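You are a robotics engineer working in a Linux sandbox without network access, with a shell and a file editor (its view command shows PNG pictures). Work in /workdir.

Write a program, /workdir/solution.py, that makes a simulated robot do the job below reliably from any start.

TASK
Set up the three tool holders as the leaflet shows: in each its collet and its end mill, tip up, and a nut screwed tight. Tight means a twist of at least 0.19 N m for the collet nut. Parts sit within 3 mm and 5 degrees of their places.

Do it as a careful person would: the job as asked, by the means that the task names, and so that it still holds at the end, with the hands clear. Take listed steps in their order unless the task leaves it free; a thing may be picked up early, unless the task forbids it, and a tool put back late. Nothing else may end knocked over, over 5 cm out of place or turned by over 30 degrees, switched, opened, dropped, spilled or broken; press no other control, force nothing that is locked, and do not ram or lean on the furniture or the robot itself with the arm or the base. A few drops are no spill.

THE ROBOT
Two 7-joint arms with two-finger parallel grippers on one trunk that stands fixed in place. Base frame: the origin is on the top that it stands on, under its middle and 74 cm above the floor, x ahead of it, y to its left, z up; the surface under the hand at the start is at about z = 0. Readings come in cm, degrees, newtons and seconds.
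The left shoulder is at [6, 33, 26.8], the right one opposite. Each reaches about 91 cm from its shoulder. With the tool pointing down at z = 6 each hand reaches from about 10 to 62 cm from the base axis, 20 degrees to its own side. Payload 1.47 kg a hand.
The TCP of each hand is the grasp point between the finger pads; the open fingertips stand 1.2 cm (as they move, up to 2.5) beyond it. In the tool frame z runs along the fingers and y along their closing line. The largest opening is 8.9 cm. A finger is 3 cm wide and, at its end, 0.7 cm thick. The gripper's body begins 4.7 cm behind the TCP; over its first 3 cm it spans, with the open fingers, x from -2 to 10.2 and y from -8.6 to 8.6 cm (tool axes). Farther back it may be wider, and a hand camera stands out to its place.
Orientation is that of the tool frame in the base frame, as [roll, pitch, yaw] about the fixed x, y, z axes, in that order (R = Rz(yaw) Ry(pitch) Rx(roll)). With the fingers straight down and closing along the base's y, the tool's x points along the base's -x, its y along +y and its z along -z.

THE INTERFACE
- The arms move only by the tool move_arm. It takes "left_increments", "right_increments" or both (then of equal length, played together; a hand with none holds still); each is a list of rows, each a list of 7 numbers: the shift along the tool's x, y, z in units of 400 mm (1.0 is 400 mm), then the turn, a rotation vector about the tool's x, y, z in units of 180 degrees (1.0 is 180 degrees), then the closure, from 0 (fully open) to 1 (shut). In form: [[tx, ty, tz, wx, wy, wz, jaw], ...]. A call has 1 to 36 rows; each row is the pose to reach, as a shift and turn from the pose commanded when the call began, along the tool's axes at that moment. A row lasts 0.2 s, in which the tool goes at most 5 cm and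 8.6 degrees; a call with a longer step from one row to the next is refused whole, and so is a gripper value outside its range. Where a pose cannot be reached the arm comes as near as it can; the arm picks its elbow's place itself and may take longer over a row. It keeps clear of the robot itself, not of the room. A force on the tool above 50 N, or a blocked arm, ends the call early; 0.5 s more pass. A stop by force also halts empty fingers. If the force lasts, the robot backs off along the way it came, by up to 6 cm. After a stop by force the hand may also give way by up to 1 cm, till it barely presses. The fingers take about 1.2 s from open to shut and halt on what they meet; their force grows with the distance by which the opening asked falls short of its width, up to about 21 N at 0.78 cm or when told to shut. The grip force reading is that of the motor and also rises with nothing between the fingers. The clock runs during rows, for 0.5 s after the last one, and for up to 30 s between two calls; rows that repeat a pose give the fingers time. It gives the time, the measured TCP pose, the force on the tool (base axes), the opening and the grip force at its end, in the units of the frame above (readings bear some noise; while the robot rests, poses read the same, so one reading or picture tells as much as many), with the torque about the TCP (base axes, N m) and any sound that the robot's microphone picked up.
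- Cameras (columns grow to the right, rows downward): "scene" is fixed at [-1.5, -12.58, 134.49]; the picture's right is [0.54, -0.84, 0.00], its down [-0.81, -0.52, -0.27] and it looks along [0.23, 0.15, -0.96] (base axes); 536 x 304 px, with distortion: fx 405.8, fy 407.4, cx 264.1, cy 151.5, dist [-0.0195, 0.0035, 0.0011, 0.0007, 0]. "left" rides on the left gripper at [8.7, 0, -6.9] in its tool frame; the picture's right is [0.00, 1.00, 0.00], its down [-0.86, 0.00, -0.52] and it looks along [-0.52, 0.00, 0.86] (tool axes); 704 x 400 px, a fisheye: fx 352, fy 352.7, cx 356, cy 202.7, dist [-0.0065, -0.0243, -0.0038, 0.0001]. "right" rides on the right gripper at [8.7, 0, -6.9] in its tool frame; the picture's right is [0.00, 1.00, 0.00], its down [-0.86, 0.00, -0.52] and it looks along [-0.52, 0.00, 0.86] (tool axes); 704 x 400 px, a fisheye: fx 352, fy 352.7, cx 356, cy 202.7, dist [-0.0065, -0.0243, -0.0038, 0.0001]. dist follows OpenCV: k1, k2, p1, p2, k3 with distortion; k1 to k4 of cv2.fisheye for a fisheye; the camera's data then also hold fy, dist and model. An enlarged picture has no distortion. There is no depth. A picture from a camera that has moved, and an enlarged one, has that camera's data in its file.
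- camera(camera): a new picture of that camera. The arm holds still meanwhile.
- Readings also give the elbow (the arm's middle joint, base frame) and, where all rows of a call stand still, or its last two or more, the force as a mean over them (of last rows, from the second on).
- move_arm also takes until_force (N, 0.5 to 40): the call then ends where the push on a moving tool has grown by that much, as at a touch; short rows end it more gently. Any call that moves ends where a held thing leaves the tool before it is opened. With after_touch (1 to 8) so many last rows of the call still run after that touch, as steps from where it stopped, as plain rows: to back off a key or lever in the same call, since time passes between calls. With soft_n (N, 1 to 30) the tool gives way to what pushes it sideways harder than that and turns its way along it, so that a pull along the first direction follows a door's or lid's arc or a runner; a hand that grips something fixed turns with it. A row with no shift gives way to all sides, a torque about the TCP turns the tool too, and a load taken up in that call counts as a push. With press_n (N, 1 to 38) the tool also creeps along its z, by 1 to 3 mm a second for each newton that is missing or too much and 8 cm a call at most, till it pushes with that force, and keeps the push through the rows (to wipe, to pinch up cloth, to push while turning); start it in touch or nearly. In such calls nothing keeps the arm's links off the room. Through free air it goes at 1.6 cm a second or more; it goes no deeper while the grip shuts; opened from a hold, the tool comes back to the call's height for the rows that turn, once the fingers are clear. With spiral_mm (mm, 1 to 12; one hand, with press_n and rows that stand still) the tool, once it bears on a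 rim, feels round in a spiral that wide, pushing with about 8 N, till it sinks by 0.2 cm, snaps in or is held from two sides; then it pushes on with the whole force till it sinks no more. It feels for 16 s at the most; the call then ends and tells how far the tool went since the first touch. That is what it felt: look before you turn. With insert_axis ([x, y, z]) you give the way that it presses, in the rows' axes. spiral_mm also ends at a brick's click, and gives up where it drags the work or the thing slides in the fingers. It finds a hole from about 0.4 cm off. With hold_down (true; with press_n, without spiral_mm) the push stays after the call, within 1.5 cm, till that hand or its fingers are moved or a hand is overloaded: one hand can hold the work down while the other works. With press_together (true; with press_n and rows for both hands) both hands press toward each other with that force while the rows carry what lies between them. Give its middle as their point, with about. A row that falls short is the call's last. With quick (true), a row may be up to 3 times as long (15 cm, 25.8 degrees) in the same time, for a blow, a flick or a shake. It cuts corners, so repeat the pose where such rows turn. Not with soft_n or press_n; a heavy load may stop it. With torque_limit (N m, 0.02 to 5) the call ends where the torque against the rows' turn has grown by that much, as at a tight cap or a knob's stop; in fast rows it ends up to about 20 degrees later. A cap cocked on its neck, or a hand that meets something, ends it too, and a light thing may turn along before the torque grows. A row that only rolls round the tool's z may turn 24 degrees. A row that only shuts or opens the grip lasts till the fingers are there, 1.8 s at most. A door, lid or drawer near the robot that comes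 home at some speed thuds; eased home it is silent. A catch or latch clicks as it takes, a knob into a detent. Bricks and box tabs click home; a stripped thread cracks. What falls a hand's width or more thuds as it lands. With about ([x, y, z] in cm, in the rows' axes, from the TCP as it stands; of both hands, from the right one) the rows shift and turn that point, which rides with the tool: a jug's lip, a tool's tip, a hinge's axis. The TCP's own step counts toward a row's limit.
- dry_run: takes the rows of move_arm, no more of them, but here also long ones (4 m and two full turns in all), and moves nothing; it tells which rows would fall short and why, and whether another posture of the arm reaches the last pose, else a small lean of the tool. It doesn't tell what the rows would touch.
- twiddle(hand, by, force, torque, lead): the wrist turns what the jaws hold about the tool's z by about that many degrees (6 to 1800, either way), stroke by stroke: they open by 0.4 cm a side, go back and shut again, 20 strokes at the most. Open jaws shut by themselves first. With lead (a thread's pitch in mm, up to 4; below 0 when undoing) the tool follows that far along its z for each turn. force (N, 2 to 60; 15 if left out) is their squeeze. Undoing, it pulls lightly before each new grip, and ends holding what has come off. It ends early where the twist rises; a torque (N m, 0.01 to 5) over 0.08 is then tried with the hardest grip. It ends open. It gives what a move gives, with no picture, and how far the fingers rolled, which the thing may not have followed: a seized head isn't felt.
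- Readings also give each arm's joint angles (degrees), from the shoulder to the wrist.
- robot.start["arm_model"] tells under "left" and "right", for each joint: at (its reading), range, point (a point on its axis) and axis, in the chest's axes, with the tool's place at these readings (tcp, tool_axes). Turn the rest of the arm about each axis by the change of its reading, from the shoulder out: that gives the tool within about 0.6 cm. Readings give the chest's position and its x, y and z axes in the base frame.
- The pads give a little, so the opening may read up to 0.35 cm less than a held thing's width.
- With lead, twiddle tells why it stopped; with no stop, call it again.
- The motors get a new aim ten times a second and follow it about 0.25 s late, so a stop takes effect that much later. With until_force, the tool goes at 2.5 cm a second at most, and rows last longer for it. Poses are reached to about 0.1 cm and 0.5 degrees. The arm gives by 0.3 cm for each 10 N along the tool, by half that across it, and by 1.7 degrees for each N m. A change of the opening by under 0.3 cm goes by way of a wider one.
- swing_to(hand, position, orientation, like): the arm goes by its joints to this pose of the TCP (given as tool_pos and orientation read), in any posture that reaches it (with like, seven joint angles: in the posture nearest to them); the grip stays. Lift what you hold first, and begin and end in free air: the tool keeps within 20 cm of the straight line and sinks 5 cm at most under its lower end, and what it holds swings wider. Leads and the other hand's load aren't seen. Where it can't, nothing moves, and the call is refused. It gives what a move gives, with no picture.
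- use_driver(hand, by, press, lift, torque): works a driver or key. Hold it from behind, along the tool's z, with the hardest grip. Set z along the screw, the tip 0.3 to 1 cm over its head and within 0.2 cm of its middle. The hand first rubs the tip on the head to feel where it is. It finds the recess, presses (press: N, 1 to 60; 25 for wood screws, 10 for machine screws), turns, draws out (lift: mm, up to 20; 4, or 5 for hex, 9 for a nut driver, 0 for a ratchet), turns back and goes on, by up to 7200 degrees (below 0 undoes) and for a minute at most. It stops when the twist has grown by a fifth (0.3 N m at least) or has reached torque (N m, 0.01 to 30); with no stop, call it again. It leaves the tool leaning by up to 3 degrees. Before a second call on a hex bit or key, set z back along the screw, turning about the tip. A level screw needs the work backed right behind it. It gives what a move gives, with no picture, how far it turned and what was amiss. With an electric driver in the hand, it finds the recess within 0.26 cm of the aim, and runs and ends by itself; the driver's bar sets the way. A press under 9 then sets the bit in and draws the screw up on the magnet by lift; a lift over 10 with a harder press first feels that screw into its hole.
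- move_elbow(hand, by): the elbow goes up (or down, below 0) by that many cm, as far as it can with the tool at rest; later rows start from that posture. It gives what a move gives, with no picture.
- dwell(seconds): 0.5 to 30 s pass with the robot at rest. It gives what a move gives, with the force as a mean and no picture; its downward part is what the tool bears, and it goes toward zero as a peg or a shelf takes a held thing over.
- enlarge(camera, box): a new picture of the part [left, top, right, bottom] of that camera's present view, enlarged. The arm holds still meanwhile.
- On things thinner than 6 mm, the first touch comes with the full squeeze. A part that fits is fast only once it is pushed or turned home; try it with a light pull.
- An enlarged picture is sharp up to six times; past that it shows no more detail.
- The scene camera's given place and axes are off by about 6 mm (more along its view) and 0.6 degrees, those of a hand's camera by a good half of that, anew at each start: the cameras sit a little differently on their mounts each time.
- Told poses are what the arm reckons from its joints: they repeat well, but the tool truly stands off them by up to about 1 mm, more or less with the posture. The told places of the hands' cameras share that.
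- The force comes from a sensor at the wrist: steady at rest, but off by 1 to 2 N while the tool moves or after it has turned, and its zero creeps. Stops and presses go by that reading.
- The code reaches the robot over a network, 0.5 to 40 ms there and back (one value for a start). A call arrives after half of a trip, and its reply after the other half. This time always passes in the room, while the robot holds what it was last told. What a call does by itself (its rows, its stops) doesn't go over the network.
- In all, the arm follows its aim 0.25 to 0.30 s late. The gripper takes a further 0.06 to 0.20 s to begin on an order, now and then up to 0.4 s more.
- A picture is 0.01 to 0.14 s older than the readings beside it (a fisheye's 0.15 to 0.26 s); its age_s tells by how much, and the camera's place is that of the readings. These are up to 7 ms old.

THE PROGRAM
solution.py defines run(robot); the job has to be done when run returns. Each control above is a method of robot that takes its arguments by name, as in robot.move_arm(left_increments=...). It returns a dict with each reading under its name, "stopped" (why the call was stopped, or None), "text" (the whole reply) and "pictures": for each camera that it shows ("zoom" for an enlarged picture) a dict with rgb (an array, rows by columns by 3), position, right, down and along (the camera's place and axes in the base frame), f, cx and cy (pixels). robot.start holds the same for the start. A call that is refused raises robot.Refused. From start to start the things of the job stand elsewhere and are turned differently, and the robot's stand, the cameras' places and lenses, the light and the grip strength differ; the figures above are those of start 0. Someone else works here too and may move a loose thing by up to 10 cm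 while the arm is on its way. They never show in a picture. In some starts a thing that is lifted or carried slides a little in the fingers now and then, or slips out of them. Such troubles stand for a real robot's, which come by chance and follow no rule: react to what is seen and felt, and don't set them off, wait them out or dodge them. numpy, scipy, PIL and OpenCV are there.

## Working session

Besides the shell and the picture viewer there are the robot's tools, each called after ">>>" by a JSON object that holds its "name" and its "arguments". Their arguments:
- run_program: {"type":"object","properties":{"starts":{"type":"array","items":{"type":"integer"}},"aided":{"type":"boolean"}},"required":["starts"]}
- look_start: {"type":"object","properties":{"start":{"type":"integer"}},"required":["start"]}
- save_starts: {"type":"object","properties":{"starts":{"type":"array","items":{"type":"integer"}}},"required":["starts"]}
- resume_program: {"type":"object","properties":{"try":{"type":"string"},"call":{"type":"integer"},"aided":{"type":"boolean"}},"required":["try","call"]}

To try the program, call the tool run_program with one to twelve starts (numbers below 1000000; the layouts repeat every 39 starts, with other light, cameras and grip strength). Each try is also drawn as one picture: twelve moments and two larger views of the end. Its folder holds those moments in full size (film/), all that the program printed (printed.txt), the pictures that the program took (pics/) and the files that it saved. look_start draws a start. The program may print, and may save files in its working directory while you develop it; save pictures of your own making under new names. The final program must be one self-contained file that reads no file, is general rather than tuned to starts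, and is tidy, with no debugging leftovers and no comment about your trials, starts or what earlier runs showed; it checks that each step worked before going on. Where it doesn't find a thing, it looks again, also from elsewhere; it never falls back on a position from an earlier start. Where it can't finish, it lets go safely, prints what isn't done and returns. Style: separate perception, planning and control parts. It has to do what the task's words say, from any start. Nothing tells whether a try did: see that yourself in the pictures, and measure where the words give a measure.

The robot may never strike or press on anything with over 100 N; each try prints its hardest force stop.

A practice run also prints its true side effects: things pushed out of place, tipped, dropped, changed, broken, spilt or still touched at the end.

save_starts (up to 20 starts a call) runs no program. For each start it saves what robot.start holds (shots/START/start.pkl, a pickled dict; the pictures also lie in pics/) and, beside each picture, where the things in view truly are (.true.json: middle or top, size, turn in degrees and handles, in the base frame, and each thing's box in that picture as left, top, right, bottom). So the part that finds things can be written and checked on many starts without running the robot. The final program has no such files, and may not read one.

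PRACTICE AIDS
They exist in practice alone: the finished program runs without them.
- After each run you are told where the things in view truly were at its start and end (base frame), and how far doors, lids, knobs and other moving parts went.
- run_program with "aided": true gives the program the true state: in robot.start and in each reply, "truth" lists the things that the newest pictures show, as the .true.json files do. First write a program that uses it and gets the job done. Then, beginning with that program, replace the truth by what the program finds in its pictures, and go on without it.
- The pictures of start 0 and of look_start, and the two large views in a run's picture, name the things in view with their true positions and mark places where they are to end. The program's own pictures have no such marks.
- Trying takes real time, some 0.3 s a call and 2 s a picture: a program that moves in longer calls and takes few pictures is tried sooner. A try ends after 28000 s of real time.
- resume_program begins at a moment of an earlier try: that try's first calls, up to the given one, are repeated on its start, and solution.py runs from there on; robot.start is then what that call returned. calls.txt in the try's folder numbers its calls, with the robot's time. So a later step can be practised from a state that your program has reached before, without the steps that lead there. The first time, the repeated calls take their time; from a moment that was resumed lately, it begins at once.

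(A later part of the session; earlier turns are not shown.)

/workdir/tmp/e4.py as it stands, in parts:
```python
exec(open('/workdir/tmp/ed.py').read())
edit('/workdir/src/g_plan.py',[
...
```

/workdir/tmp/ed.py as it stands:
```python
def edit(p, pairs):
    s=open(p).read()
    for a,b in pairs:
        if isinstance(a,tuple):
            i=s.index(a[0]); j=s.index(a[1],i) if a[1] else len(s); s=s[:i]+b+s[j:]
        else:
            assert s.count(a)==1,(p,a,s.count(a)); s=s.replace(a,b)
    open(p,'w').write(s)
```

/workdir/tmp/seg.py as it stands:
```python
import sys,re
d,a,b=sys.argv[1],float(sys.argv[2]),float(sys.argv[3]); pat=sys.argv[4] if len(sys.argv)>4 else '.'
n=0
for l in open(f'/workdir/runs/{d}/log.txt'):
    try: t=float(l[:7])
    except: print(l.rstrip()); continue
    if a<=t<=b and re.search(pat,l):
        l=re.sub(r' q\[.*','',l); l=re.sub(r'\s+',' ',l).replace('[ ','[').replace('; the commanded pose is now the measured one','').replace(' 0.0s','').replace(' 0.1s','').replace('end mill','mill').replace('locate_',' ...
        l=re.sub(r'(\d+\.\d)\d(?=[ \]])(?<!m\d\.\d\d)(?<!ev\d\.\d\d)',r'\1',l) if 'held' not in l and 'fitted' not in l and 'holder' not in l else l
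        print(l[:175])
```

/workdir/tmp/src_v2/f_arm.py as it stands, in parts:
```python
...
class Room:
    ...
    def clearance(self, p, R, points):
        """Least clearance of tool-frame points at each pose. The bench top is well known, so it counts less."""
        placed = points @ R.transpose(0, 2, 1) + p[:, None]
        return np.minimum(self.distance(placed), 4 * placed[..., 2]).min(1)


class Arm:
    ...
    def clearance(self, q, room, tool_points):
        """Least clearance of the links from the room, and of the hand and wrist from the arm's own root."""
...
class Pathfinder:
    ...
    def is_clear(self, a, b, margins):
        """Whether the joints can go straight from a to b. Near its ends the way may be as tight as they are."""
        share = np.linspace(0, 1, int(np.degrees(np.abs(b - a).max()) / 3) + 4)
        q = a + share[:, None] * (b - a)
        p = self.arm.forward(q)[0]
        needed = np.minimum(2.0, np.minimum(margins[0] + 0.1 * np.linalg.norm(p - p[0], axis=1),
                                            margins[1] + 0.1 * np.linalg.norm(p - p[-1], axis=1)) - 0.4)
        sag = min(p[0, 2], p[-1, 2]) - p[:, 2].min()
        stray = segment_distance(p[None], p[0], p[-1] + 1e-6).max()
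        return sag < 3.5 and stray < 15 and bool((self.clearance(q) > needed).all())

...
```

>>> {"name": "run_program", "arguments": {"starts": [12,13,14,15,16,17,18,19,20,21,22,23], "aided": true}}

```text
start 12: the program ran to its end; ended at 914 s after 401 calls; force stops 0; side effects: none; picture: runs/022_start12/film.png
truly, at the start (base frame, cm): setting block middle [27.7, 1.9, 6.7], turned -17.0 degrees; small collet middle [47.3, 16.5, 2.1], turned -74.0 degrees; small end mill middle [26.9, -21.5, 4.6], turned -90.0 degrees; medium collet middle [49.2, 23.6, 1.5], turned 95.0 degrees; medium end mill middle [33.9, -24.5, 5.0], turned -90.0 degrees; large collet middle [31.4, 22.3, 2.9], turned 165.0 degrees; large end mill middle [40.9, -27.5, 5.4], turned -90.0 degrees; collet nut middle [18.7, 28.1, 1.1], turned 137.0 degrees; collet nut middle [42.1, 36.8, 1.1], turned -10.0 degrees; collet nut middle [40.7, 29.6, 2.1], turned -90.0 degrees; end mill board middle [33.5, -24.5, 1.7], turned -90.0 degrees; collet board middle [33.4, 25.3, 0.9], turned -90.0 degrees; leaflet middle [64.4, -3.3, 13.3], turned -95.0 degrees; blue t-shirt middle [61.9, -39.3, 4.4], its own corners (two of the hem, then the upper outer ends) [[61.8, -27.0, 0.2], [62.6, -41.2, 0.1], [52.3, -29.1, 0.1], [67.6, -32.1, 0.1]], the middle of its top edge [58.5, -52.9, 0.5], 13% lying open
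truly, at the end (base frame, cm): setting block middle [27.7, 1.9, 6.7], turned -17.0 degrees; small collet middle [18.5, 1.0, 12.4], turned -143.0 degrees; medium collet middle [29.4, 7.3, 12.4], turned -2.0 degrees; medium end mill middle [29.4, 7.3, 14.5], turned -52.0 degrees; large collet middle [34.7, -4.1, 12.4], turned 153.0 degrees; large end mill middle [34.7, -4.1, 14.9], turned -50.0 degrees; collet nut middle [34.7, -4.1, 13.3], turned 175.0 degrees; collet nut middle [18.5, 1.0, 13.3], turned 179.0 degrees; collet nut middle [29.4, 7.2, 13.3], turned -47.0 degrees; collet board middle [33.4, 25.3, 0.9], turned -90.0 degrees; end mill board middle [33.5, -24.5, 1.7], turned -90.0 degrees; grey t-shirt middle [61.4, 40.2, 5.4], its own corners (two of the hem, then the upper outer ends) [[58.5, 31.4, 0.2], [60.3, 36.2, 0.1], [67.5, 29.9, 1.7], [65.7, 33.0, 0.5]], the middle of its top edge [61.9, 43.2, 9.8], 10% lying open; blue t-shirt middle [61.9, -39.3, 4.4], its own corners (two of the hem, then the upper outer ends) [[61.8, -27.0, 0.2], [62.6, -41.2, 0.1], [52.3, -29.1, 0.1], [67.6, -32.1, 0.1]], the middle of its top edge [58.5, -52.9, 0.5], 13% lying open
914 All three holders are set up and tight.

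start 13: the program ran to its end; ended at 846 s after 403 calls; force stops 0; side effects: none; picture: runs/022_start13/film.png
truly, at the start (base frame, cm): setting block middle [32.4, -8.9, 6.7], turned -93.0 degrees; small collet middle [24.8, 29.2, 2.1], turned 78.0 degrees; small end mill middle [26.9, -31.5, 4.6], turned -90.0 degrees; medium collet middle [48.8, 17.0, 1.5], turned -91.0 degrees; medium end mill middle [33.9, -34.5, 5.0], turned -90.0 degrees; large collet middle [37.6, 20.7, 2.9], turned -31.0 degrees; large end mill middle [40.9, -37.5, 5.4], turned -90.0 degrees; collet nut middle [17.1, 8.7, 1.1], turned -136.0 degrees; collet nut middle [22.7, 23.0, 1.7], turned 96.0 degrees; collet nut middle [48.1, -5.0, 1.1], turned -123.0 degrees; end mill board middle [33.5, -34.5, 1.7], turned -90.0 degrees; leaflet middle [64.9, -5.3, 13.3], turned -89.0 degrees; blue t-shirt middle [61.9, -49.3, 4.4], its own corners (two of the hem, then the upper outer ends) [[61.8, -37.0, 0.2], [62.6, -51.2, 0.1], [52.3, -39.2, 0.1], [67.6, -42.2, 0.1]], the middle of its top edge [58.5, -63.0, 0.5], 13% lying open; collet board middle [33.7, 15.3, 0.9], turned -91.0 degrees
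truly, at the end (base frame, cm): setting block middle [32.4, -8.9, 6.7], turned -93.0 degrees; small collet middle [29.1, -0.2, 12.4], turned -1.0 degrees; small end mill middle [29.1, -0.2, 14.1], turned -43.0 degrees; medium collet middle [37.9, -9.1, 12.4], turned 154.0 degrees; medium end mill middle [37.9, -9.1, 14.5], turned -52.0 degrees; large collet middle [28.3, -17.2, 12.4], turned -69.0 degrees; large end mill middle [28.3, -17.2, 14.9], turned -47.0 degrees; collet nut middle [37.9, -9.1, 13.3], turned 160.0 degrees; collet nut middle [22.7, 23.0, 1.7], turned 96.0 degrees; collet nut middle [29.1, -0.2, 13.3], turned -41.0 degrees; leaflet middle [64.9, -5.3, 13.3], turned -89.0 degrees; end mill board middle [33.5, -34.5, 1.7], turned -90.0 degrees; collet board middle [33.7, 15.3, 0.9], turned -91.0 degrees; blue t-shirt middle [61.9, -49.3, 4.4], its own corners (two of the hem, then the upper outer ends) [[61.8, -37.0, 0.2], [62.6, -51.2, 0.1], [52.3, -39.2, 0.1], [67.6, -42.2, 0.1]], the middle of its top edge [58.5, -63.0, 0.5], 13% lying open
188 medium collet: it has slipped out of the fingers
288 medium collet: it is not seen where it was
CRASH ution.py", line 1201, in route
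    first += [stop] * out
             ~~~~~~~^~~~~
TypeError: can't multiply sequence by non-int of type 'numpy.bool'

start 14: the program ran to its end; ended at 1068 s after 475 calls; force stops 0; side effects: none; picture: runs/022_start14/film.png
truly, at the start (base frame, cm): setting block middle [24.1, -4.3, 6.7], turned -165.0 degrees; small collet middle [22.7, 15.1, 2.9], turned -34.0 degrees; small end mill middle [26.9, -26.5, 4.6], turned -90.0 degrees; medium collet middle [48.1, 14.5, 2.1], turned -165.0 degrees; medium end mill middle [33.9, -29.5, 5.0], turned -90.0 degrees; large collet middle [48.3, 22.5, 2.1], turned -98.0 degrees; large end mill middle [40.9, -32.5, 5.4], turned -90.0 degrees; collet nut middle [41.7, 33.8, 1.1], turned 27.0 degrees; collet nut middle [40.6, 17.3, 2.0], turned 155.0 degrees; collet nut middle [19.2, 22.4, 1.1], turned -109.0 degrees; leaflet middle [65.3, -0.6, 13.3], turned -86.0 degrees; end mill board middle [33.5, -29.5, 1.7], turned -90.0 degrees; blue t-shirt middle [61.9, -44.3, 4.4], its own corners (two of the hem, then the upper outer ends) [[61.8, -32.0, 0.2], [62.6, -46.2, 0.1], [52.3, -34.1, 0.1], [67.6, -37.1, 0.1]], the middle of its top edge [58.5, -57.9, 0.5], 13% lying open; collet board middle [33.5, 20.5, 0.9], turned -90.0 degrees
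truly, at the end (base frame, cm): setting block middle [24.1, -4.3, 6.7], turned -165.0 degrees; small collet middle [31.3, 1.4, 12.4], turned -79.0 degrees; small end mill middle [31.4, 1.4, 14.1], turned -51.0 degrees; medium collet middle [25.5, -9.7, 12.4], turned 145.0 degrees; medium end mill middle [25.6, -9.7, 14.5], turned -48.0 degrees; large collet middle [14.9, -3.0, 12.4], turned -165.0 degrees; large end mill middle [15.0, -3.0, 14.9], turned -13.0 degrees; collet nut middle [31.3, 1.4, 13.3], turned -102.0 degrees; collet nut middle [25.5, -9.7, 13.3], turned 176.0 degrees; collet nut middle [14.9, -3.0, 13.3], turned -156.0 degrees; end mill board middle [33.5, -29.5, 1.7], turned -90.0 degrees; collet board middle [33.5, 20.5, 0.9], turned -90.0 degrees; grey t-shirt middle [61.4, 35.2, 5.4], its own corners (two of the hem, then the upper outer ends) [[58.5, 26.4, 0.2], [60.3, 31.2, 0.1], [67.5, 24.9, 1.7], [65.7, 28.0, 0.5]], the middle of its top edge [61.9, 38.2, 9.8], 10% lying open; blue t-shirt middle [61.9, -44.3, 4.4], its own corners (two of the hem, then the upper outer ends) [[61.8, -32.0, 0.2], [62.6, -46.2, 0.1], [52.3, -34.1, 0.1], [67.6, -37.1, 0.1]], the middle of its top edge [58.5, -57.9, 0.5], 13% lying open
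719 nut: it has slipped out of the fingers
852 nut: it does not get to the holder: stopped in row 2 (right hand): the force on the tool c
864 nut: the right hand does not get there: it found no way there; nothing moved
1068 All three holders are set up and tight.

start 15: the program ran to its end; ended at 891 s after 407 calls; force stops 0; side effects: none; picture: runs/022_start15/film.png
truly, at the start (base frame, cm): setting block middle [28.9, 8.4, 6.7], turned -170.0 degrees; small collet middle [47.8, 22.4, 2.1], turned 4.0 degrees; small end mill middle [27.0, -16.2, 4.6], turned -85.0 degrees; medium collet middle [30.2, 33.8, 3.0], turned 111.0 degrees; medium end mill middle [34.2, -18.6, 5.0], turned -85.0 degrees; large collet middle [49.4, 1.9, 2.1], turned 106.0 degrees; large end mill middle [41.4, -21.0, 5.4], turned -85.0 degrees; collet nut middle [25.4, 40.6, 1.6], turned -73.0 degrees; collet nut middle [20.4, 26.0, 1.5], turned -7.0 degrees; collet nut middle [47.1, 42.1, 1.1], turned -13.0 degrees; end mill board middle [33.8, -18.6, 1.7], turned -85.0 degrees; leaflet middle [63.5, 11.2, 13.3], turned -89.0 degrees; collet board middle [33.5, 30.5, 0.9], turned -90.0 degrees; blue t-shirt middle [61.9, -34.3, 4.4], its own corners (two of the hem, then the upper outer ends) [[61.8, -22.0, 0.2], [62.6, -36.2, 0.1], [52.3, -24.1, 0.1], [67.6, -27.1, 0.1]], the middle of its top edge [58.5, -47.9, 0.5], 13% lying open; grey t-shirt middle [61.4, 45.2, 5.4], its own corners (two of the hem, then the upper outer ends) [[58.5, 36.4, 0.2], [60.3, 41.2, 0.1], [67.5, 34.9, 1.7], [65.7, 38.0, 0.5]], the middle of its top edge [61.9, 48.2, 9.8], 10% lying open
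truly, at the end (base frame, cm): setting block middle [28.9, 8.4, 6.7], turned -170.0 degrees; small collet middle [36.6, 13.5, 12.4], turned 13.0 degrees; small end mill middle [36.6, 13.5, 14.1], turned -69.0 degrees; medium collet middle [29.8, 3.0, 12.4], turned 80.0 degrees; medium end mill middle [29.9, 3.0, 14.5], turned -59.0 degrees; large collet middle [19.8, 10.5, 12.4], turned 100.0 degrees; large end mill middle [19.8, 10.5, 14.9], turned -34.0 degrees; collet nut middle [29.8, 2.9, 13.3], turned 152.0 degrees; collet nut middle [19.9, 10.6, 13.3], turned -80.0 degrees; collet nut middle [36.6, 13.5, 13.3], turned 30.0 degrees; collet board middle [33.5, 30.5, 0.9], turned -90.0 degrees; end mill board middle [33.8, -18.6, 1.7], turned -85.0 degrees; grey t-shirt middle [61.1, 45.2, 5.2], its own corners (two of the hem, then the upper outer ends) [[58.5, 36.4, 0.2], [60.3, 41.2, 0.1], [67.5, 34.9, 1.7], [65.7, 38.0, 0.5]], the middle of its top edge [61.2, 47.9, 9.7], 10% lying open; blue t-shirt middle [61.9, -34.3, 4.4], its own corners (two of the hem, then the upper outer ends) [[61.8, -22.0, 0.2], [62.6, -36.2, 0.1], [52.3, -24.1, 0.1], [67.6, -27.1, 0.1]], the middle of its top edge [58.5, -47.9, 0.5], 13% lying open
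184 large collet: it has slipped out of the fingers
339 nut: it is not seen where it was
891 All three holders are set up and tight.

start 16: the program ran to its end; ended at 363 s after 215 calls; force stops 0; side effects: none; picture: runs/022_start16/film.png
truly, at the start (base frame, cm): setting block middle [26.4, 5.4, 6.7], turned -79.0 degrees; small collet middle [27.5, 41.8, 2.1], turned 132.0 degrees; small end mill middle [26.9, -16.5, 4.6], turned -90.0 degrees; medium collet middle [46.4, 35.4, 2.1], turned -165.0 degrees; medium end mill middle [33.9, -19.5, 5.0], turned -90.0 degrees; large collet middle [48.6, 5.8, 2.1], turned 121.0 degrees; large end mill middle [40.9, -22.5, 5.4], turned -90.0 degrees; collet nut middle [18.2, 35.3, 1.1], turned 144.0 degrees; collet nut middle [47.3, 16.3, 1.1], turned 169.0 degrees; collet nut middle [40.6, 42.2, 1.1], turned 28.0 degrees; end mill board middle [33.5, -19.5, 1.7], turned -90.0 degrees; blue t-shirt middle [61.9, -34.3, 4.4], its own corners (two of the hem, then the upper outer ends) [[61.8, -22.0, 0.2], [62.6, -36.2, 0.1], [52.3, -24.1, 0.1], [67.6, -27.1, 0.1]], the middle of its top edge [58.5, -47.9, 0.5], 13% lying open; leaflet middle [64.0, 1.1, 13.3], turned -85.0 degrees; collet board middle [33.5, 30.5, 0.9], turned -90.0 degrees
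truly, at the end (base frame, cm): setting block middle [26.4, 5.4, 6.7], turned -79.0 degrees; small collet middle [21.2, 13.1, 12.4], turned -11.0 degrees; medium collet middle [53.7, 32.3, 2.1], turned 79.0 degrees; large collet middle [48.6, 5.8, 2.1], turned 121.0 degrees; collet nut middle [18.2, 35.3, 1.1], turned 144.0 degrees; collet nut middle [47.3, 16.3, 1.1], turned 169.0 degrees; collet nut middle [40.6, 42.2, 1.1], turned 28.0 degrees; grey t-shirt middle [61.3, 45.2, 5.4], its own corners (two of the hem, then the upper outer ends) [[58.5, 36.4, 0.2], [60.3, 41.2, 0.1], [67.5, 34.9, 1.7], [65.7, 38.0, 0.5]], the middle of its top edge [61.8, 48.2, 9.8], 10% lying open; collet board middle [33.5, 30.5, 0.9], turned -90.0 degrees; leaflet middle [64.0, 1.1, 13.3], turned -85.0 degrees
181 medium collet: it has slipped out of the fingers
231 medium collet: it is not seen where it was
359 medium collet: it has slipped out of the fingers
CRASH ution.py", line 1201, in route
    first += [stop] * out
             ~~~~~~~^~~~~
TypeError: can't multiply sequence by non-int of type 'numpy.bool'

start 17: the program ran to its end; ended at 998 s after 468 calls; force stops 0; side effects: none; picture: runs/022_start17/film.png
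truly, at the start (base frame, cm): setting block middle [32.9, 1.6, 6.7], turned -92.0 degrees; small collet middle [46.7, 19.7, 2.1], turned -173.0 degrees; small end mill middle [26.9, -21.5, 4.6], turned -90.0 degrees; medium collet middle [38.7, 22.3, 2.9], turned 38.0 degrees; medium end mill middle [33.9, -24.5, 5.0], turned -90.0 degrees; large collet middle [49.1, 1.8, 2.1], turned -88.0 degrees; large end mill middle [40.9, -27.5, 5.4], turned -90.0 degrees; collet nut middle [33.9, 37.0, 1.1], turned 43.0 degrees; collet nut middle [17.9, 5.7, 1.1], turned 113.0 degrees; collet nut middle [24.1, 37.2, 1.1], turned 59.0 degrees; end mill board middle [33.5, -24.5, 1.7], turned -90.0 degrees; leaflet middle [64.2, -3.3, 13.3], turned -87.0 degrees; blue t-shirt middle [61.9, -39.3, 4.4], its own corners (two of the hem, then the upper outer ends) [[61.8, -27.0, 0.2], [62.6, -41.2, 0.1], [52.3, -29.1, 0.1], [67.6, -32.1, 0.1]], the middle of its top edge [58.5, -52.9, 0.5], 13% lying open
truly, at the end (base frame, cm): setting block middle [32.9, 1.6, 6.7], turned -92.0 degrees; small collet middle [29.5, 10.2, 12.4], turned 148.0 degrees; small end mill middle [29.5, 10.2, 14.1], turned -54.0 degrees; medium collet middle [38.4, 1.5, 12.4], turned 13.0 degrees; medium end mill middle [38.4, 1.5, 14.5], turned -48.0 degrees; large collet middle [28.9, -6.8, 12.4], turned -105.0 degrees; large end mill middle [29.0, -6.8, 14.9], turned -48.0 degrees; collet nut middle [38.4, 1.5, 13.3], turned -98.0 degrees; collet nut middle [29.5, 10.2, 13.3], turned 83.0 degrees; collet nut middle [29.0, -6.8, 13.3], turned -27.0 degrees; collet board middle [33.5, 25.5, 0.9], turned -90.0 degrees; end mill board middle [33.5, -24.5, 1.7], turned -90.0 degrees; grey t-shirt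 middle [61.4, 40.2, 5.4], its own corners (two of the hem, then the upper outer ends) [[58.5, 31.4, 0.2], [60.3, 36.2, 0.1], [67.5, 29.9, 1.7], [65.7, 33.0, 0.5]], the middle of its top edge [61.9, 43.2, 9.8], 10% lying open; blue t-shirt middle [61.9, -39.3, 4.4], its own corners (two of the hem, then the upper outer ends) [[61.8, -27.0, 0.2], [62.6, -41.2, 0.1], [52.3, -29.1, 0.1], [67.6, -32.1, 0.1]], the middle of its top edge [58.5, -52.9, 0.5], 13% lying open
250 large collet: it has slipped out of the fingers
271 large collet: it has slipped out of the fingers
288 large collet: the fingers stand at 0.0 cm
375 medium end mill: it has slipped out of the fingers
998 All three holders are set up and tight.

start 18: the program ran to its end; ended at 894 s after 396 calls; force stops 0; side effects: none; picture: runs/022_start18/film.png
truly, at the start (base frame, cm): setting block middle [28.1, 2.7, 6.7], turned 93.0 degrees; small collet middle [15.9, 30.4, 2.1], turned 104.0 degrees; small end mill middle [21.9, -16.5, 4.6], turned -90.0 degrees; medium collet middle [12.5, 8.9, 2.1], turned -117.0 degrees; medium end mill middle [28.9, -19.5, 5.0], turned -90.0 degrees; large collet middle [43.3, 6.4, 2.1], turned -130.0 degrees; large end mill middle [35.9, -22.5, 5.4], turned -90.0 degrees; collet nut middle [18.8, 41.4, 1.6], turned -61.0 degrees; collet nut middle [36.9, 42.3, 1.1], turned -56.0 degrees; collet nut middle [15.6, 23.4, 1.6], turned -87.0 degrees; blue t-shirt middle [56.9, -34.3, 4.4], its own corners (two of the hem, then the upper outer ends) [[56.8, -22.0, 0.2], [57.6, -36.2, 0.1], [47.3, -24.2, 0.1], [62.6, -27.2, 0.1]], the middle of its top edge [53.5, -48.0, 0.5], 13% lying open; leaflet middle [58.1, 12.9, 13.3], turned -90.0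 degrees; collet board middle [28.5, 31.0, 0.9], turned -90.0 degrees; end mill board middle [28.5, -19.5, 1.7], turned -90.0 degrees
truly, at the end (base frame, cm): setting block middle [28.1, 2.7, 6.7], turned 93.0 degrees; small collet middle [32.2, -5.6, 12.4], turned 139.0 degrees; medium collet middle [22.6, 2.4, 12.4], turned -97.0 degrees; medium end mill middle [22.6, 2.5, 14.5], turned -53.0 degrees; large collet middle [31.4, 11.4, 12.4], turned -138.0 degrees; large end mill middle [31.4, 11.3, 14.9], turned -44.0 degrees; collet nut middle [22.6, 2.4, 13.3], turned 162.0 degrees; collet nut middle [32.2, -5.6, 13.3], turned 155.0 degrees; collet nut middle [31.4, 11.4, 13.3], turned -77.0 degrees; collet board middle [28.5, 31.0, 0.9], turned -90.0 degrees; grey t-shirt middle [56.4, 45.2, 5.4], its own corners (two of the hem, then the upper outer ends) [[53.5, 36.4, 0.2], [55.3, 41.2, 0.1], [62.6, 34.9, 1.7], [60.7, 37.9, 0.5]], the middle of its top edge [56.9, 48.1, 9.8], 10% lying open; end mill board middle [28.5, -19.5, 1.7], turned -90.0 degrees; blue t-shirt middle [56.9, -34.3, 4.4], its own corners (two of the hem, then the upper outer ends) [[56.8, -22.0, 0.2], [57.6, -36.2, 0.1], [47.3, -24.2, 0.1], [62.6, -27.2, 0.1]], the middle of its top edge [53.5, -48.0, 0.5], 13% lying open
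178 medium collet: the fingers stand at 0.0 cm
894 All three holders are set up and tight.

start 19: the program ran to its end; ended at 372 s after 218 calls; force stops 0; side effects: cc collet is still touched; picture: runs/022_start19/film.png
truly, at the start (base frame, cm): setting block middle [35.3, -5.1, 6.7], turned -165.0 degrees; small collet middle [26.1, 19.8, 2.9], turned -54.0 degrees; small end mill middle [29.6, -26.2, 4.6], turned -100.0 degrees; medium collet middle [38.1, 8.1, 1.5], turned 7.0 degrees; medium end mill middle [36.0, -30.4, 5.0], turned -100.0 degrees; large collet middle [47.0, 22.8, 2.1], turned 25.0 degrees; large end mill middle [42.3, -34.7, 5.4], turned -100.0 degrees; collet nut middle [26.3, 29.5, 1.8], turned 143.0 degrees; collet nut middle [18.0, 27.8, 1.1], turned -98.0 degrees; collet nut middle [41.3, 31.3, 1.5], turned 80.0 degrees; end mill board middle [35.6, -30.4, 1.7], turned -100.0 degrees; collet board middle [33.5, 20.5, 0.9], turned -90.0 degrees; blue t-shirt middle [61.9, -44.3, 4.4], its own corners (two of the hem, then the upper outer ends) [[61.8, -32.0, 0.2], [62.6, -46.2, 0.1], [52.3, -34.1, 0.1], [67.6, -37.1, 0.1]], the middle of its top edge [58.5, -57.9, 0.5], 13% lying open
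truly, at the end (base frame, cm): setting block middle [35.3, -5.1, 6.7], turned -165.0 degrees; small collet middle [42.6, 0.6, 12.4], turned -95.0 degrees; small end mill middle [29.6, -26.2, 4.6], turned -100.0 degrees; medium collet middle [17.5, 10.9, 16.4], turned 80.0 degrees; medium end mill middle [36.0, -30.4, 5.0], turned -100.0 degrees; large collet middle [47.0, 22.8, 2.1], turned 25.0 degrees; large end mill middle [42.3, -34.7, 5.4], turned -100.0 degrees; collet nut middle [26.3, 29.5, 1.8], turned 143.0 degrees; collet nut middle [18.0, 27.8, 1.1], turned -98.0 degrees; collet nut middle [41.3, 31.3, 1.5], turned 80.0 degrees; collet board middle [33.5, 20.5, 0.9], turned -90.0 degrees; grey t-shirt middle [61.4, 35.2, 5.4], its own corners (two of the hem, then the upper outer ends) [[58.5, 26.4, 0.2], [60.3, 31.2, 0.1], [67.5, 24.9, 1.7], [65.7, 28.0, 0.5]], the middle of its top edge [61.9, 38.2, 9.8], 10% lying open
134 small collet: it is not seen where it was
288 medium collet: it has slipped out of the fingers
CRASH ution.py", line 1201, in route
    first += [stop] * out
             ~~~~~~~^~~~~
TypeError: can't multiply sequence by non-int of type 'numpy.bool'

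start 20: the program ran to its end; ended at 1087 s after 499 calls; force stops 1, the hardest at 50 N; side effects: none; picture: runs/022_start20/film.png
truly, at the start (base frame, cm): setting block middle [33.2, 4.7, 6.7], turned -82.0 degrees; small collet middle [44.1, 41.3, 2.1], turned -5.0 degrees; small end mill middle [26.9, -16.5, 4.6], turned -90.0 degrees; medium collet middle [17.6, 0.5, 2.1], turned -135.0 degrees; medium end mill middle [33.9, -19.5, 5.0], turned -90.0 degrees; large collet middle [34.6, 42.5, 1.5], turned -180.0 degrees; large end mill middle [40.9, -22.5, 5.4], turned -90.0 degrees; collet nut middle [37.1, 27.5, 2.0], turned 163.0 degrees; collet nut middle [18.5, 34.7, 1.1], turned -94.0 degrees; collet nut middle [27.0, 42.6, 1.1], turned 118.0 degrees; leaflet middle [67.2, 1.9, 13.3], turned -90.0 degrees; collet board middle [33.5, 30.5, 0.9], turned -90.0 degrees; end mill board middle [33.5, -19.5, 1.7], turned -90.0 degrees; grey t-shirt middle [61.4, 45.2, 5.4], its own corners (two of the hem, then the upper outer ends) [[58.5, 36.4, 0.2], [60.3, 41.2, 0.1], [67.6, 34.9, 1.7], [65.7, 37.9, 0.5]], the middle of its top edge [61.9, 48.1, 9.8], 10% lying open
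truly, at the end (base frame, cm): setting block middle [33.2, 4.7, 6.7], turned -82.0 degrees; small collet middle [28.5, 12.6, 12.4], turned -132.0 degrees; small end mill middle [28.5, 12.7, 14.1], turned -62.0 degrees; large collet middle [30.7, -4.2, 12.4], turned 112.0 degrees; large end mill middle [30.7, -4.2, 14.9], turned -57.0 degrees; collet nut middle [28.5, 12.6, 13.3], turned 100.0 degrees; collet nut middle [30.7, -4.2, 13.3], turned -89.0 degrees; collet board middle [33.5, 30.5, 0.9], turned -90.0 degrees; end mill board middle [33.5, -19.5, 1.7], turned -90.0 degrees; grey t-shirt middle [61.4, 45.2, 5.4], its own corners (two of the hem, then the upper outer ends) [[58.5, 36.4, 0.2], [60.3, 41.2, 0.1], [67.6, 34.9, 1.7], [65.7, 37.9, 0.5]], the middle of its top edge [61.9, 48.1, 9.8], 10% lying open; blue t-shirt middle [61.9, -34.3, 4.4], its own corners (two of the hem, then the upper outer ends) [[61.8, -22.0, 0.2], [62.6, -36.2, 0.1], [52.3, -24.2, 0.1], [67.6, -27.2, 0.1]], the middle of its top edge [58.5, -48.0, 0.5], 13% lying open
184 medium collet: it has slipped out of the fingers
438 nut: it does not get to the holder: stopped in row 2 (left hand): the force on the tool ch
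447 nut: the left hand does not get there: no clear way is found
448 nut: it has slipped out of the fingers
660 nut: it does not get to the holder: stopped in row 2 (left hand): the force on the tool ch
718 nut: it does not get to the holder: stopped in row 2 (left hand): the force on the tool ch
719 nut: it has slipped out of the fingers
1087 All three holders are set up and tight.

start 21: the program ran to its end; ended at 987 s after 434 calls; force stops 0; side effects: none; picture: runs/022_start21/film.png
truly, at the start (base frame, cm): setting block middle [22.1, -10.3, 6.7], turned 21.0 degrees; small collet middle [48.3, 0.2, 2.1], turned 121.0 degrees; small end mill middle [28.2, -31.1, 4.6], turned -93.0 degrees; medium collet middle [44.3, -12.3, 2.1], turned -136.0 degrees; medium end mill middle [35.1, -34.4, 5.0], turned -93.0 degrees; large collet middle [47.4, 26.0, 2.1], turned -19.0 degrees; large end mill middle [42.0, -37.7, 5.4], turned -93.0 degrees; collet nut middle [27.2, 13.0, 2.0], turned 86.0 degrees; collet nut middle [19.1, 25.8, 1.1], turned 69.0 degrees; collet nut middle [35.9, 29.6, 1.1], turned 13.0 degrees; leaflet middle [65.4, -12.2, 13.3], turned -87.0 degrees; collet board middle [33.0, 15.6, 0.9], turned -92.0 degrees; end mill board middle [34.7, -34.4, 1.7], turned -93.0 degrees; blue t-shirt middle [61.9, -49.3, 4.4], its own corners (two of the hem, then the upper outer ends) [[61.8, -37.0, 0.2], [62.6, -51.2, 0.1], [52.3, -39.2, 0.1], [67.6, -42.2, 0.1]], the middle of its top edge [58.5, -63.0, 0.5], 13% lying open; grey t-shirt middle [61.4, 30.2, 5.4], its own corners (two of the hem, then the upper outer ends) [[58.5, 21.4, 0.2], [60.3, 26.2, 0.1], [67.6, 19.9, 1.7], [65.7, 22.9, 0.5]], the middle of its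 top edge [61.9, 33.1, 9.8], 10% lying open
truly, at the end (base frame, cm): setting block middle [22.1, -10.3, 6.7], turned 21.0 degrees; small collet middle [15.5, -16.7, 12.4], turned -128.0 degrees; small end mill middle [15.5, -16.8, 14.1], turned -60.0 degrees; medium collet middle [20.2, -5.1, 12.4], turned -101.0 degrees; medium end mill middle [20.2, -5.1, 14.5], turned -37.0 degrees; large collet middle [31.3, -10.7, 12.4], turned -30.0 degrees; large end mill middle [31.3, -10.7, 14.9], turned -42.0 degrees; collet nut middle [20.2, -5.1, 13.3], turned 138.0 degrees; collet nut middle [31.4, -10.7, 13.3], turned 112.0 degrees; collet nut middle [15.5, -16.7, 13.3], turned 76.0 degrees; end mill board middle [34.7, -34.4, 1.7], turned -93.0 degrees; collet board middle [33.0, 15.6, 0.9], turned -92.0 degrees; blue t-shirt middle [61.9, -49.3, 4.4], its own corners (two of the hem, then the upper outer ends) [[61.8, -37.0, 0.2], [62.6, -51.2, 0.1], [52.3, -39.2, 0.1], [67.6, -42.2, 0.1]], the middle of its top edge [58.5, -63.0, 0.5], 13% lying open; grey t-shirt middle [61.3, 30.2, 5.3], its own corners (two of the hem, then the upper outer ends) [[58.5, 21.4, 0.2], [60.3, 26.2, 0.1], [67.5, 19.9, 1.6], [65.7, 22.9, 0.5]], the middle of its top edge [61.5, 32.9, 9.7], 10% lying open
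361 nut: it has slipped out of the fingers
388 nut: it has slipped out of the fingers
987 All three holders are set up and tight.

start 22: the program ran to its end; ended at 295 s after 167 calls; force stops 0; side effects: cc collet is still touched; picture: runs/022_start22/film.png
truly, at the start (base frame, cm): setting block middle [33.0, 4.1, 6.7], turned -78.0 degrees; small collet middle [12.0, 20.4, 2.1], turned 89.0 degrees; small end mill middle [21.9, -16.5, 4.6], turned -90.0 degrees; medium collet middle [43.4, 24.5, 2.1], turned -34.0 degrees; medium end mill middle [28.9, -19.5, 5.0], turned -90.0 degrees; large collet middle [34.7, 23.2, 2.9], turned -105.0 degrees; large end mill middle [35.9, -22.5, 5.4], turned -90.0 degrees; collet nut middle [16.7, 39.9, 1.6], turned -67.0 degrees; collet nut middle [30.7, 42.7, 1.1], turned 139.0 degrees; collet nut middle [15.9, 29.8, 1.6], turned -80.0 degrees; end mill board middle [28.5, -19.5, 1.7], turned -90.0 degrees; leaflet middle [60.9, 4.7, 13.3], turned -93.0 degrees; blue t-shirt middle [56.9, -34.3, 4.4], its own corners (two of the hem, then the upper outer ends) [[56.8, -22.0, 0.2], [57.6, -36.2, 0.1], [47.3, -24.1, 0.1], [62.6, -27.1, 0.1]], the middle of its top edge [53.5, -47.9, 0.5], 13% lying open; collet board middle [28.5, 30.5, 0.9], turned -90.0 degrees
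truly, at the end (base frame, cm): setting block middle [33.0, 4.1, 6.7], turned -78.0 degrees; small collet middle [12.1, 20.4, 13.3], turned 89.0 degrees; small end mill middle [21.9, -16.5, 4.6], turned -90.0 degrees; medium collet middle [43.4, 24.5, 2.1], turned -34.0 degrees; medium end mill middle [28.9, -19.5, 5.0], turned -90.0 degrees; large end mill middle [35.9, -22.5, 5.4], turned -90.0 degrees; collet nut middle [16.7, 39.9, 1.6], turned -67.0 degrees; collet nut middle [30.7, 42.7, 1.1], turned 139.0 degrees; collet nut middle [15.9, 29.8, 1.6], turned -80.0 degrees; collet board middle [28.5, 30.5, 0.9], turned -90.0 degrees; end mill board middle [28.5, -19.5, 1.7], turned -90.0 degrees; blue t-shirt middle [56.9, -34.3, 4.4], its own corners (two of the hem, then the upper outer ends) [[56.8, -22.0, 0.2], [57.6, -36.2, 0.1], [47.3, -24.1, 0.1], [62.6, -27.1, 0.1]], the middle of its top edge [53.5, -47.9, 0.5], 13% lying open
CRASH ution.py", line 1201, in route
    first += [stop] * out
             ~~~~~~~^~~~~
TypeError: can't multiply sequence by non-int of type 'numpy.bool'

start 23: the program ran to its end; ended at 1024 s after 452 calls; force stops 0; side effects: none; picture: runs/022_start23/film.png
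truly, at the start (base frame, cm): setting block middle [33.8, 0.1, 6.7], turned -85.0 degrees; small collet middle [17.0, -4.5, 2.1], turned -171.0 degrees; small end mill middle [27.4, -21.2, 4.6], turned -95.0 degrees; medium collet middle [20.1, 27.1, 2.1], turned 4.0 degrees; medium end mill middle [34.1, -24.9, 5.0], turned -95.0 degrees; large collet middle [29.0, 23.3, 2.9], turned 0.0 degrees; large end mill middle [40.8, -28.5, 5.4], turned -95.0 degrees; collet nut middle [30.3, 36.2, 1.5], turned -123.0 degrees; collet nut middle [38.7, 37.9, 1.1], turned -93.0 degrees; collet nut middle [20.3, 33.7, 1.5], turned -118.0 degrees; end mill board middle [33.7, -24.8, 1.7], turned -95.0 degrees; collet board middle [33.5, 25.5, 0.9], turned -90.0 degrees; leaflet middle [61.8, -0.6, 13.3], turned -100.0 degrees
truly, at the end (base frame, cm): setting block middle [33.8, 0.1, 6.7], turned -85.0 degrees; small collet middle [29.4, 8.2, 12.4], turned -93.0 degrees; small end mill middle [29.4, 8.2, 14.1], turned -59.0 degrees; medium collet middle [39.3, 0.6, 12.4], turned 71.0 degrees; medium end mill middle [39.4, 0.6, 14.5], turned -51.0 degrees; large collet middle [31.0, -8.7, 12.4], turned -106.0 degrees; large end mill middle [30.9, -8.7, 14.9], turned -60.0 degrees; collet nut middle [39.3, 0.6, 13.3], turned 106.0 degrees; collet nut middle [29.4, 8.2, 13.3], turned 152.0 degrees; collet nut middle [30.9, -8.7, 13.3], turned -145.0 degrees; collet board middle [33.5, 25.5, 0.9], turned -90.0 degrees; end mill board middle [33.7, -24.8, 1.7], turned -95.0 degrees; grey t-shirt middle [61.4, 40.2, 5.4], its own corners (two of the hem, then the upper outer ends) [[58.5, 31.4, 0.2], [60.3, 36.2, 0.1], [67.5, 29.9, 1.7], [65.7, 33.0, 0.5]], the middle of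 its top edge [61.9, 43.2, 9.8], 10% lying open; blue t-shirt middle [61.9, -39.3, 4.4], its own corners (two of the hem, then the upper outer ends) [[61.8, -27.0, 0.2], [62.6, -41.2, 0.1], [52.3, -29.1, 0.1], [67.6, -32.1, 0.1]], the middle of its top edge [58.5, -52.9, 0.5], 13% lying open
122 small collet: it is not seen where it was
181 small collet: it is not seen where it was
787 nut: it has slipped out of the fingers
817 nut: it has slipped out of the fingers
1024 All three holders are set up and tight.
```

```bash
cd /workdir && python - <<'EOF'
exec(open('/workdir/tmp/ed.py').read())
edit('/workdir/src/f_arm.py',[("return sag < 3.5 and stray < 15 and bool((self.clearance(q) > needed).all())","return bool(sag < 3.5 and stray < 15 and (self.clearance(q) > needed).all())")])
EOF
python tmp/seg.py 022_start20 415 460 | head -30; echo; python tmp/seg.py 022_start20 640 725 | head -50
```

```text
 424.2 insert left w4.9 
 426.7 held v105 [-0. 0.01 3.06] ax[-0. -0. -1.] m0.82 change [-0. 0.01 0.04] | true collet nut d=[0.11 -0.1 -0.02] t0 
 426.7 holder v106 [28.53 12.54 7.35] moved [-0.03 -0.13 -0.03] m0.88 
 429.7 held v107 [0. 0.02 3.05] ax[-0. -0. -1.] m0.81 change [0. 0. -0.] | true collet nut d=[0.06 -0.12 0.03] t0 
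 429.7 holder v108 [28.54 12.54 7.37] moved [0.01 -0. 0.01] m0.87 
 433.8 held v109 [0. 0.02 3.05] ax[-0. -0. -1.] m0.79 change [0. 0. -0.] | true collet nut d=[0.14 -0.16 -0.02] t0 
 433.8 holder v110 [28.56 12.54 7.34] moved [0.02 -0. -0.02] m0.87 
 437.0 move_arm left [28.65, 12.47, 16.0] F [0.2, 0.1, 0.2] w 4.9 stopped in row 7 (left hand): the force on the tool changed by as much as was asked; the commanded pose now l
 437.9 move_arm left [28.62, 12.52, 16.1] F [0.8, 0.8, 0.5] w 4.9 stopped in row 2 (left hand): the force on the tool changed by as much as was asked; the commanded pose now l
 437.9 PRINT nut: it does not get to the holder: stopped in row 2 (left hand): the force on the tool changed by as much as was asked; the commanded pose now lies on the row's 
 437.9 put_back left w4.9 
 438.9 move_arm left [28.48, 12.62, 16.3] F [1.0, -0.5, -2.8] w 4.9 stopped in row 2 (left hand): the force on the tool passed its limit at 50 N (the readings are from after t
 438.9 set_down left w4.9 
 443.5 move_arm left [28.48, 12.62, 16.3] F [-0.1, 0.5, -0.4] w 4.9 stopped in row 1 (left hand): the force on the tool changed by as much as was asked; the commanded pose now
 445.2 move_arm left [28.48, 12.62, 16.3] F [0.2, 0.5, -0.3] w 4.9 stopped in row 1 (left hand): the force on the tool changed by as much as was asked; the commanded pose now 
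 446.9 move_arm left [28.48, 12.62, 16.3] F [0.4, 0.2, -0.3] w 4.9 stopped in row 1 (left hand): the force on the tool changed by as much as was asked; the commanded pose now 
 446.9 PRINT nut: the left hand does not get there: no clear way is found 
 448.0 move_arm left [28.55, 12.48, 19.52] F [0.4, 0.2, 3.1] w 0.76 stopped in row 3 (left hand): the held thing left the tool ['stops so far: 1, the hardest at 50 N'] 
 448.0 set_down left w0.7 
 448.0 PRINT nut: it has slipped out of the fingers 
 448.0 let_go foot [28.5 12.4 16.4] F[0.4 0.2 3.1] 
 453.7 move_arm left [28.52, 12.52, 19.5] F [0.0, 0.0, 0.0] w 6.5 None ['stops so far: 1, the hardest at 50 N'] 
 454.6 move_arm left [28.47, 12.62, 22.7] F [0.2, 0.0, 0.0] w 6.5 None ['stops so far: 1, the hardest at 50 N'] 
 454.6 review left [29. 12. 23.] v111 
 455.7 dwell right [30.0, -43.34, 29.6] F [-0.3, -0.2, 0.3] w 3.1 None ['stops so far: 1, the hardest at 50 N'] 
 455.7 recognise v112 1.1s nut [23.9 19.9 1.2] t4.4 m0.19 | true small collet d=[-4.5 7.3 -11.1] t0 ev0.26 spot[24. 21.5 2. ] x1 
 455.7 recognise v113 1.1s nut [21.8 17.0 1.6] t14.7 m0.23 | true small collet d=[-6.6 4.4 -10.7] t0 ev0.31 spot[20.2 18. 2. ] x1 
 455.7 inspect nut 

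 641.3 move_arm left [27.07, 42.83, 6.3] F [-0.1, -0.2, -1.3] w 4.9 None ['stops so far: 1, the hardest at 50 N'] 
 643.9 move_arm left [27.08, 42.72, 24.7] F [0.4, 0.0, -1.5] w 4.9 None ['stops so far: 1, the hardest at 50 N'] 
 643.9 insert left w4.9 
 646.7 swing_to left [38.77, 5.4, 25.5] F [0.2, -0.7, -1.7] w 4.9 None ['stops so far: 1, the hardest at 50 N'] 
 647.8 dwell right [30.0, -43.31, 29.6] F [0.0, 0.2, 0.2] w 3.1 None ['stops so far: 1, the hardest at 50 N'] 
 647.8 held v122 [0.04 0.02 3.06] ax[-0. -0. -1.] m0.80 change [0.04 0.02 0.05] | true collet nut d=[0.16 -0.12 -0.03] t0 
 647.8 holder v123 [38.8 5.34 7.35] moved [0.03 -0.02 -0.01] m0.85 
 651.3 move_arm left [38.86, 5.3, 22.7] F [0.0, 0.0, -1.0] w 4.9 None ['stops so far: 1, the hardest at 50 N'] 
 651.3 held v124 [0.05 0.02 3.06] ax[-0. -0. -1.] m0.80 change [0.01 0. -0.01] | true collet nut d=[0.06 -0.1 0. ] t0 
 651.3 holder v125 [38.79 5.34 7.37] moved [-0.01 -0. 0.02] m0.83 
 652.4 move_arm left [38.73, 5.4, 22.8] F [0.1, -0.5, -1.3] w 4.9 None ['stops so far: 1, the hardest at 50 N'] 
 655.7 move_arm left [38.74, 5.38, 17.6] F [0.0, 0.2, -1.1] w 4.9 None ['stops so far: 1, the hardest at 50 N'] 
 655.7 held v126 [0.06 0.02 3.06] ax[-0. -0. -1.] m0.70 change [0. -0. -0.] | true collet nut d=[0.1 -0.12 0.01] t0 
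 655.7 holder v127 [38.77 5.35 7.35] moved [-0.02 0.01 -0.02] m0.84 
 657.0 move_arm left [38.85, 5.31, 17.5] F [-0.2, -0.3, -1.1] w 4.9 None ['stops so far: 1, the hardest at 50 N'] 
 659.1 move_arm left [38.84, 5.31, 16.0] F [0.3, -0.2, -2.2] w 4.9 stopped in row 7 (left hand): the force on the tool changed by as much as was asked; the commanded pose now 
 660.1 move_arm left [38.84, 5.31, 16.0] F [0.0, -0.1, -0.7] w 4.9 stopped in row 2 (left hand): the force on the tool changed by as much as was asked; the commanded pose now 
 660.1 PRINT nut: it does not get to the holder: stopped in row 2 (left hand): the force on the tool changed by as much as was asked; the commanded pose now lies on the row's 
 660.1 put_back left w4.9 
 661.4 move_arm left [38.82, 5.33, 24.0] F [0.3, -0.4, -1.5] w 4.9 None ['stops so far: 1, the hardest at 50 N'] 
 661.4 set_down left w4.9 
 667.2 swing_to left [30.43, 54.99, 24.5] F [0.1, -0.3, -1.8] w 4.9 None ['stops so far: 1, the hardest at 50 N'] 
 668.3 dwell right [30.01, -43.3, 29.6] F [0.0, -0.1, 0.1] w 3.1 None ['stops so far: 1, the hardest at 50 N'] 
 668.3 held v128 [0.06 0.02 3.08] ax[-0. -0. -1.] m0.86 change [0.01 -0. 0.03] | true collet nut d=[0.08 -0.05 0.06] t0 
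 676.9 move_arm left [30.45, 55.1, 6.8] F [-0.1, 0.0, -1.0] w 4.9 None ['stops so far: 1, the hardest at 50 N'] 
 676.9 held v129 [0.07 0.02 3.08] ax[-0. -0. -1.] m0.83 change [0.01 0. -0.01] | true collet nut d=[0.16 -0.04 -0.06] t0 
 677.8 move_arm left [30.49, 55.11, 6.5] F [-0.2, -0.3, -1.1] w 4.9 None ['stops so far: 1, the hardest at 50 N'] 
 681.0 move_arm left [30.53, 55.13, 3.3] F [-0.2, 0.0, 0.3] w 4.9 stopped in row 13 (left hand): the force on the tool changed by as much as was asked; the commanded pose now 
 681.0 let_go foot [30.5 55.1 0.2] F[-0.2 0. 0.3] 
 682.2 TRUTH collet nut now [30.4 55. 1.1] t 0 before [array([27. , 42.6, 1.1]), array([28.5, 12.6, 13.9]), array([28.5, 12.6, 13.4])] 
 682.2 move_arm left [30.52, 55.12, 3.3] F [0.0, 0.1, -0.3] w 6.5 None ['stops so far: 1, the hardest at 50 N'] 
 684.3 move_arm left [30.5, 55.14, 23.0] F [0.0, -0.1, -0.5] w 6.5 None ['stops so far: 1, the hardest at 50 N'] 
 684.3 let_go foot [30.5 55.1 19.9 ] F[0. -0.1 -0.5] 
 685.1 move_arm left [30.51, 55.15, 22.9] F [0.4, 0.3, -0.2] w 6.5 None ['stops so far: 1, the hardest at 50 N'] 
 685.1 review left [31. 55. 23.] v130 
 686.2 dwell right [30.0, -43.3, 29.6] F [0.0, 0.0, 0.1] w 3.1 None ['stops so far: 1, the hardest at 50 N'] 
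 686.2 plan v130 0.5s left nut [30.5 55.1 1.3] t0.0 m0.42 | true collet nut d=[0.1 0.1 0.2] t0 gt0 fr0.8 o6.6 c0.5+1.0+0.8 
 688.1 swing_to left [30.59, 55.14, 24.5] F [0.5, 0.3, -0.4] w 6.5 None ['stops so far: 1, the hardest at 50 N'] 
 688.8 move_arm left [30.59, 55.16, 24.5] F [0.2, 0.0, -0.6] w 6.5 None ['stops so far: 1, the hardest at 50 N'] 
 690.0 dwell right [30.0, -43.3, 29.6] F [-0.1, 0.2, 0.1] w 3.1 None ['stops so far: 1, the hardest at 50 N'] 
 690.0 loose v131 0.2s nut [30.4 54.9 1.1] t0.0 m0.96 | true collet nut d=[0.0 -0.0 0.0] t0 
 690.0 review left [31. 55. 24.] v132 
 693.5 move_arm left [30.6, 55.03, 9.3] F [0.3, -0.1, -0.1] w 6.5 None ['stops so far: 1, the hardest at 50 N'] 
 693.5 loose v133 0.2s nut [30.5 54.9 1.1] t0.0 m0.83 | true collet nut d=[0.1 -0.0 0.0] t0 
 694.5 move_arm left [30.54, 55.13, 7.7] F [0.2, -0.1, -0.7] w 6.5 None ['stops so far: 1, the hardest at 50 N'] 
 696.9 move_arm left [30.57, 55.11, 3.1] F [-0.1, -0.3, -0.1] w 6.5 None ['stops so far: 1, the hardest at 50 N'] 
 698.7 move_arm left [30.55, 55.09, 3.2] F [0.1, -0.3, 0.2] w 4.9 None ['stops so far: 1, the hardest at 50 N'] 
 700.5 move_arm left [30.56, 55.11, 6.1] F [0.1, 0.2, -1.4] w 4.9 None ['stops so far: 1, the hardest at 50 N'] 
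 703.0 move_arm left [30.53, 55.08, 24.7] F [0.0, 0.0, -1.6] w 4.9 None ['stops so far: 1, the hardest at 50 N'] 
 703.0 insert left w4.9 
```

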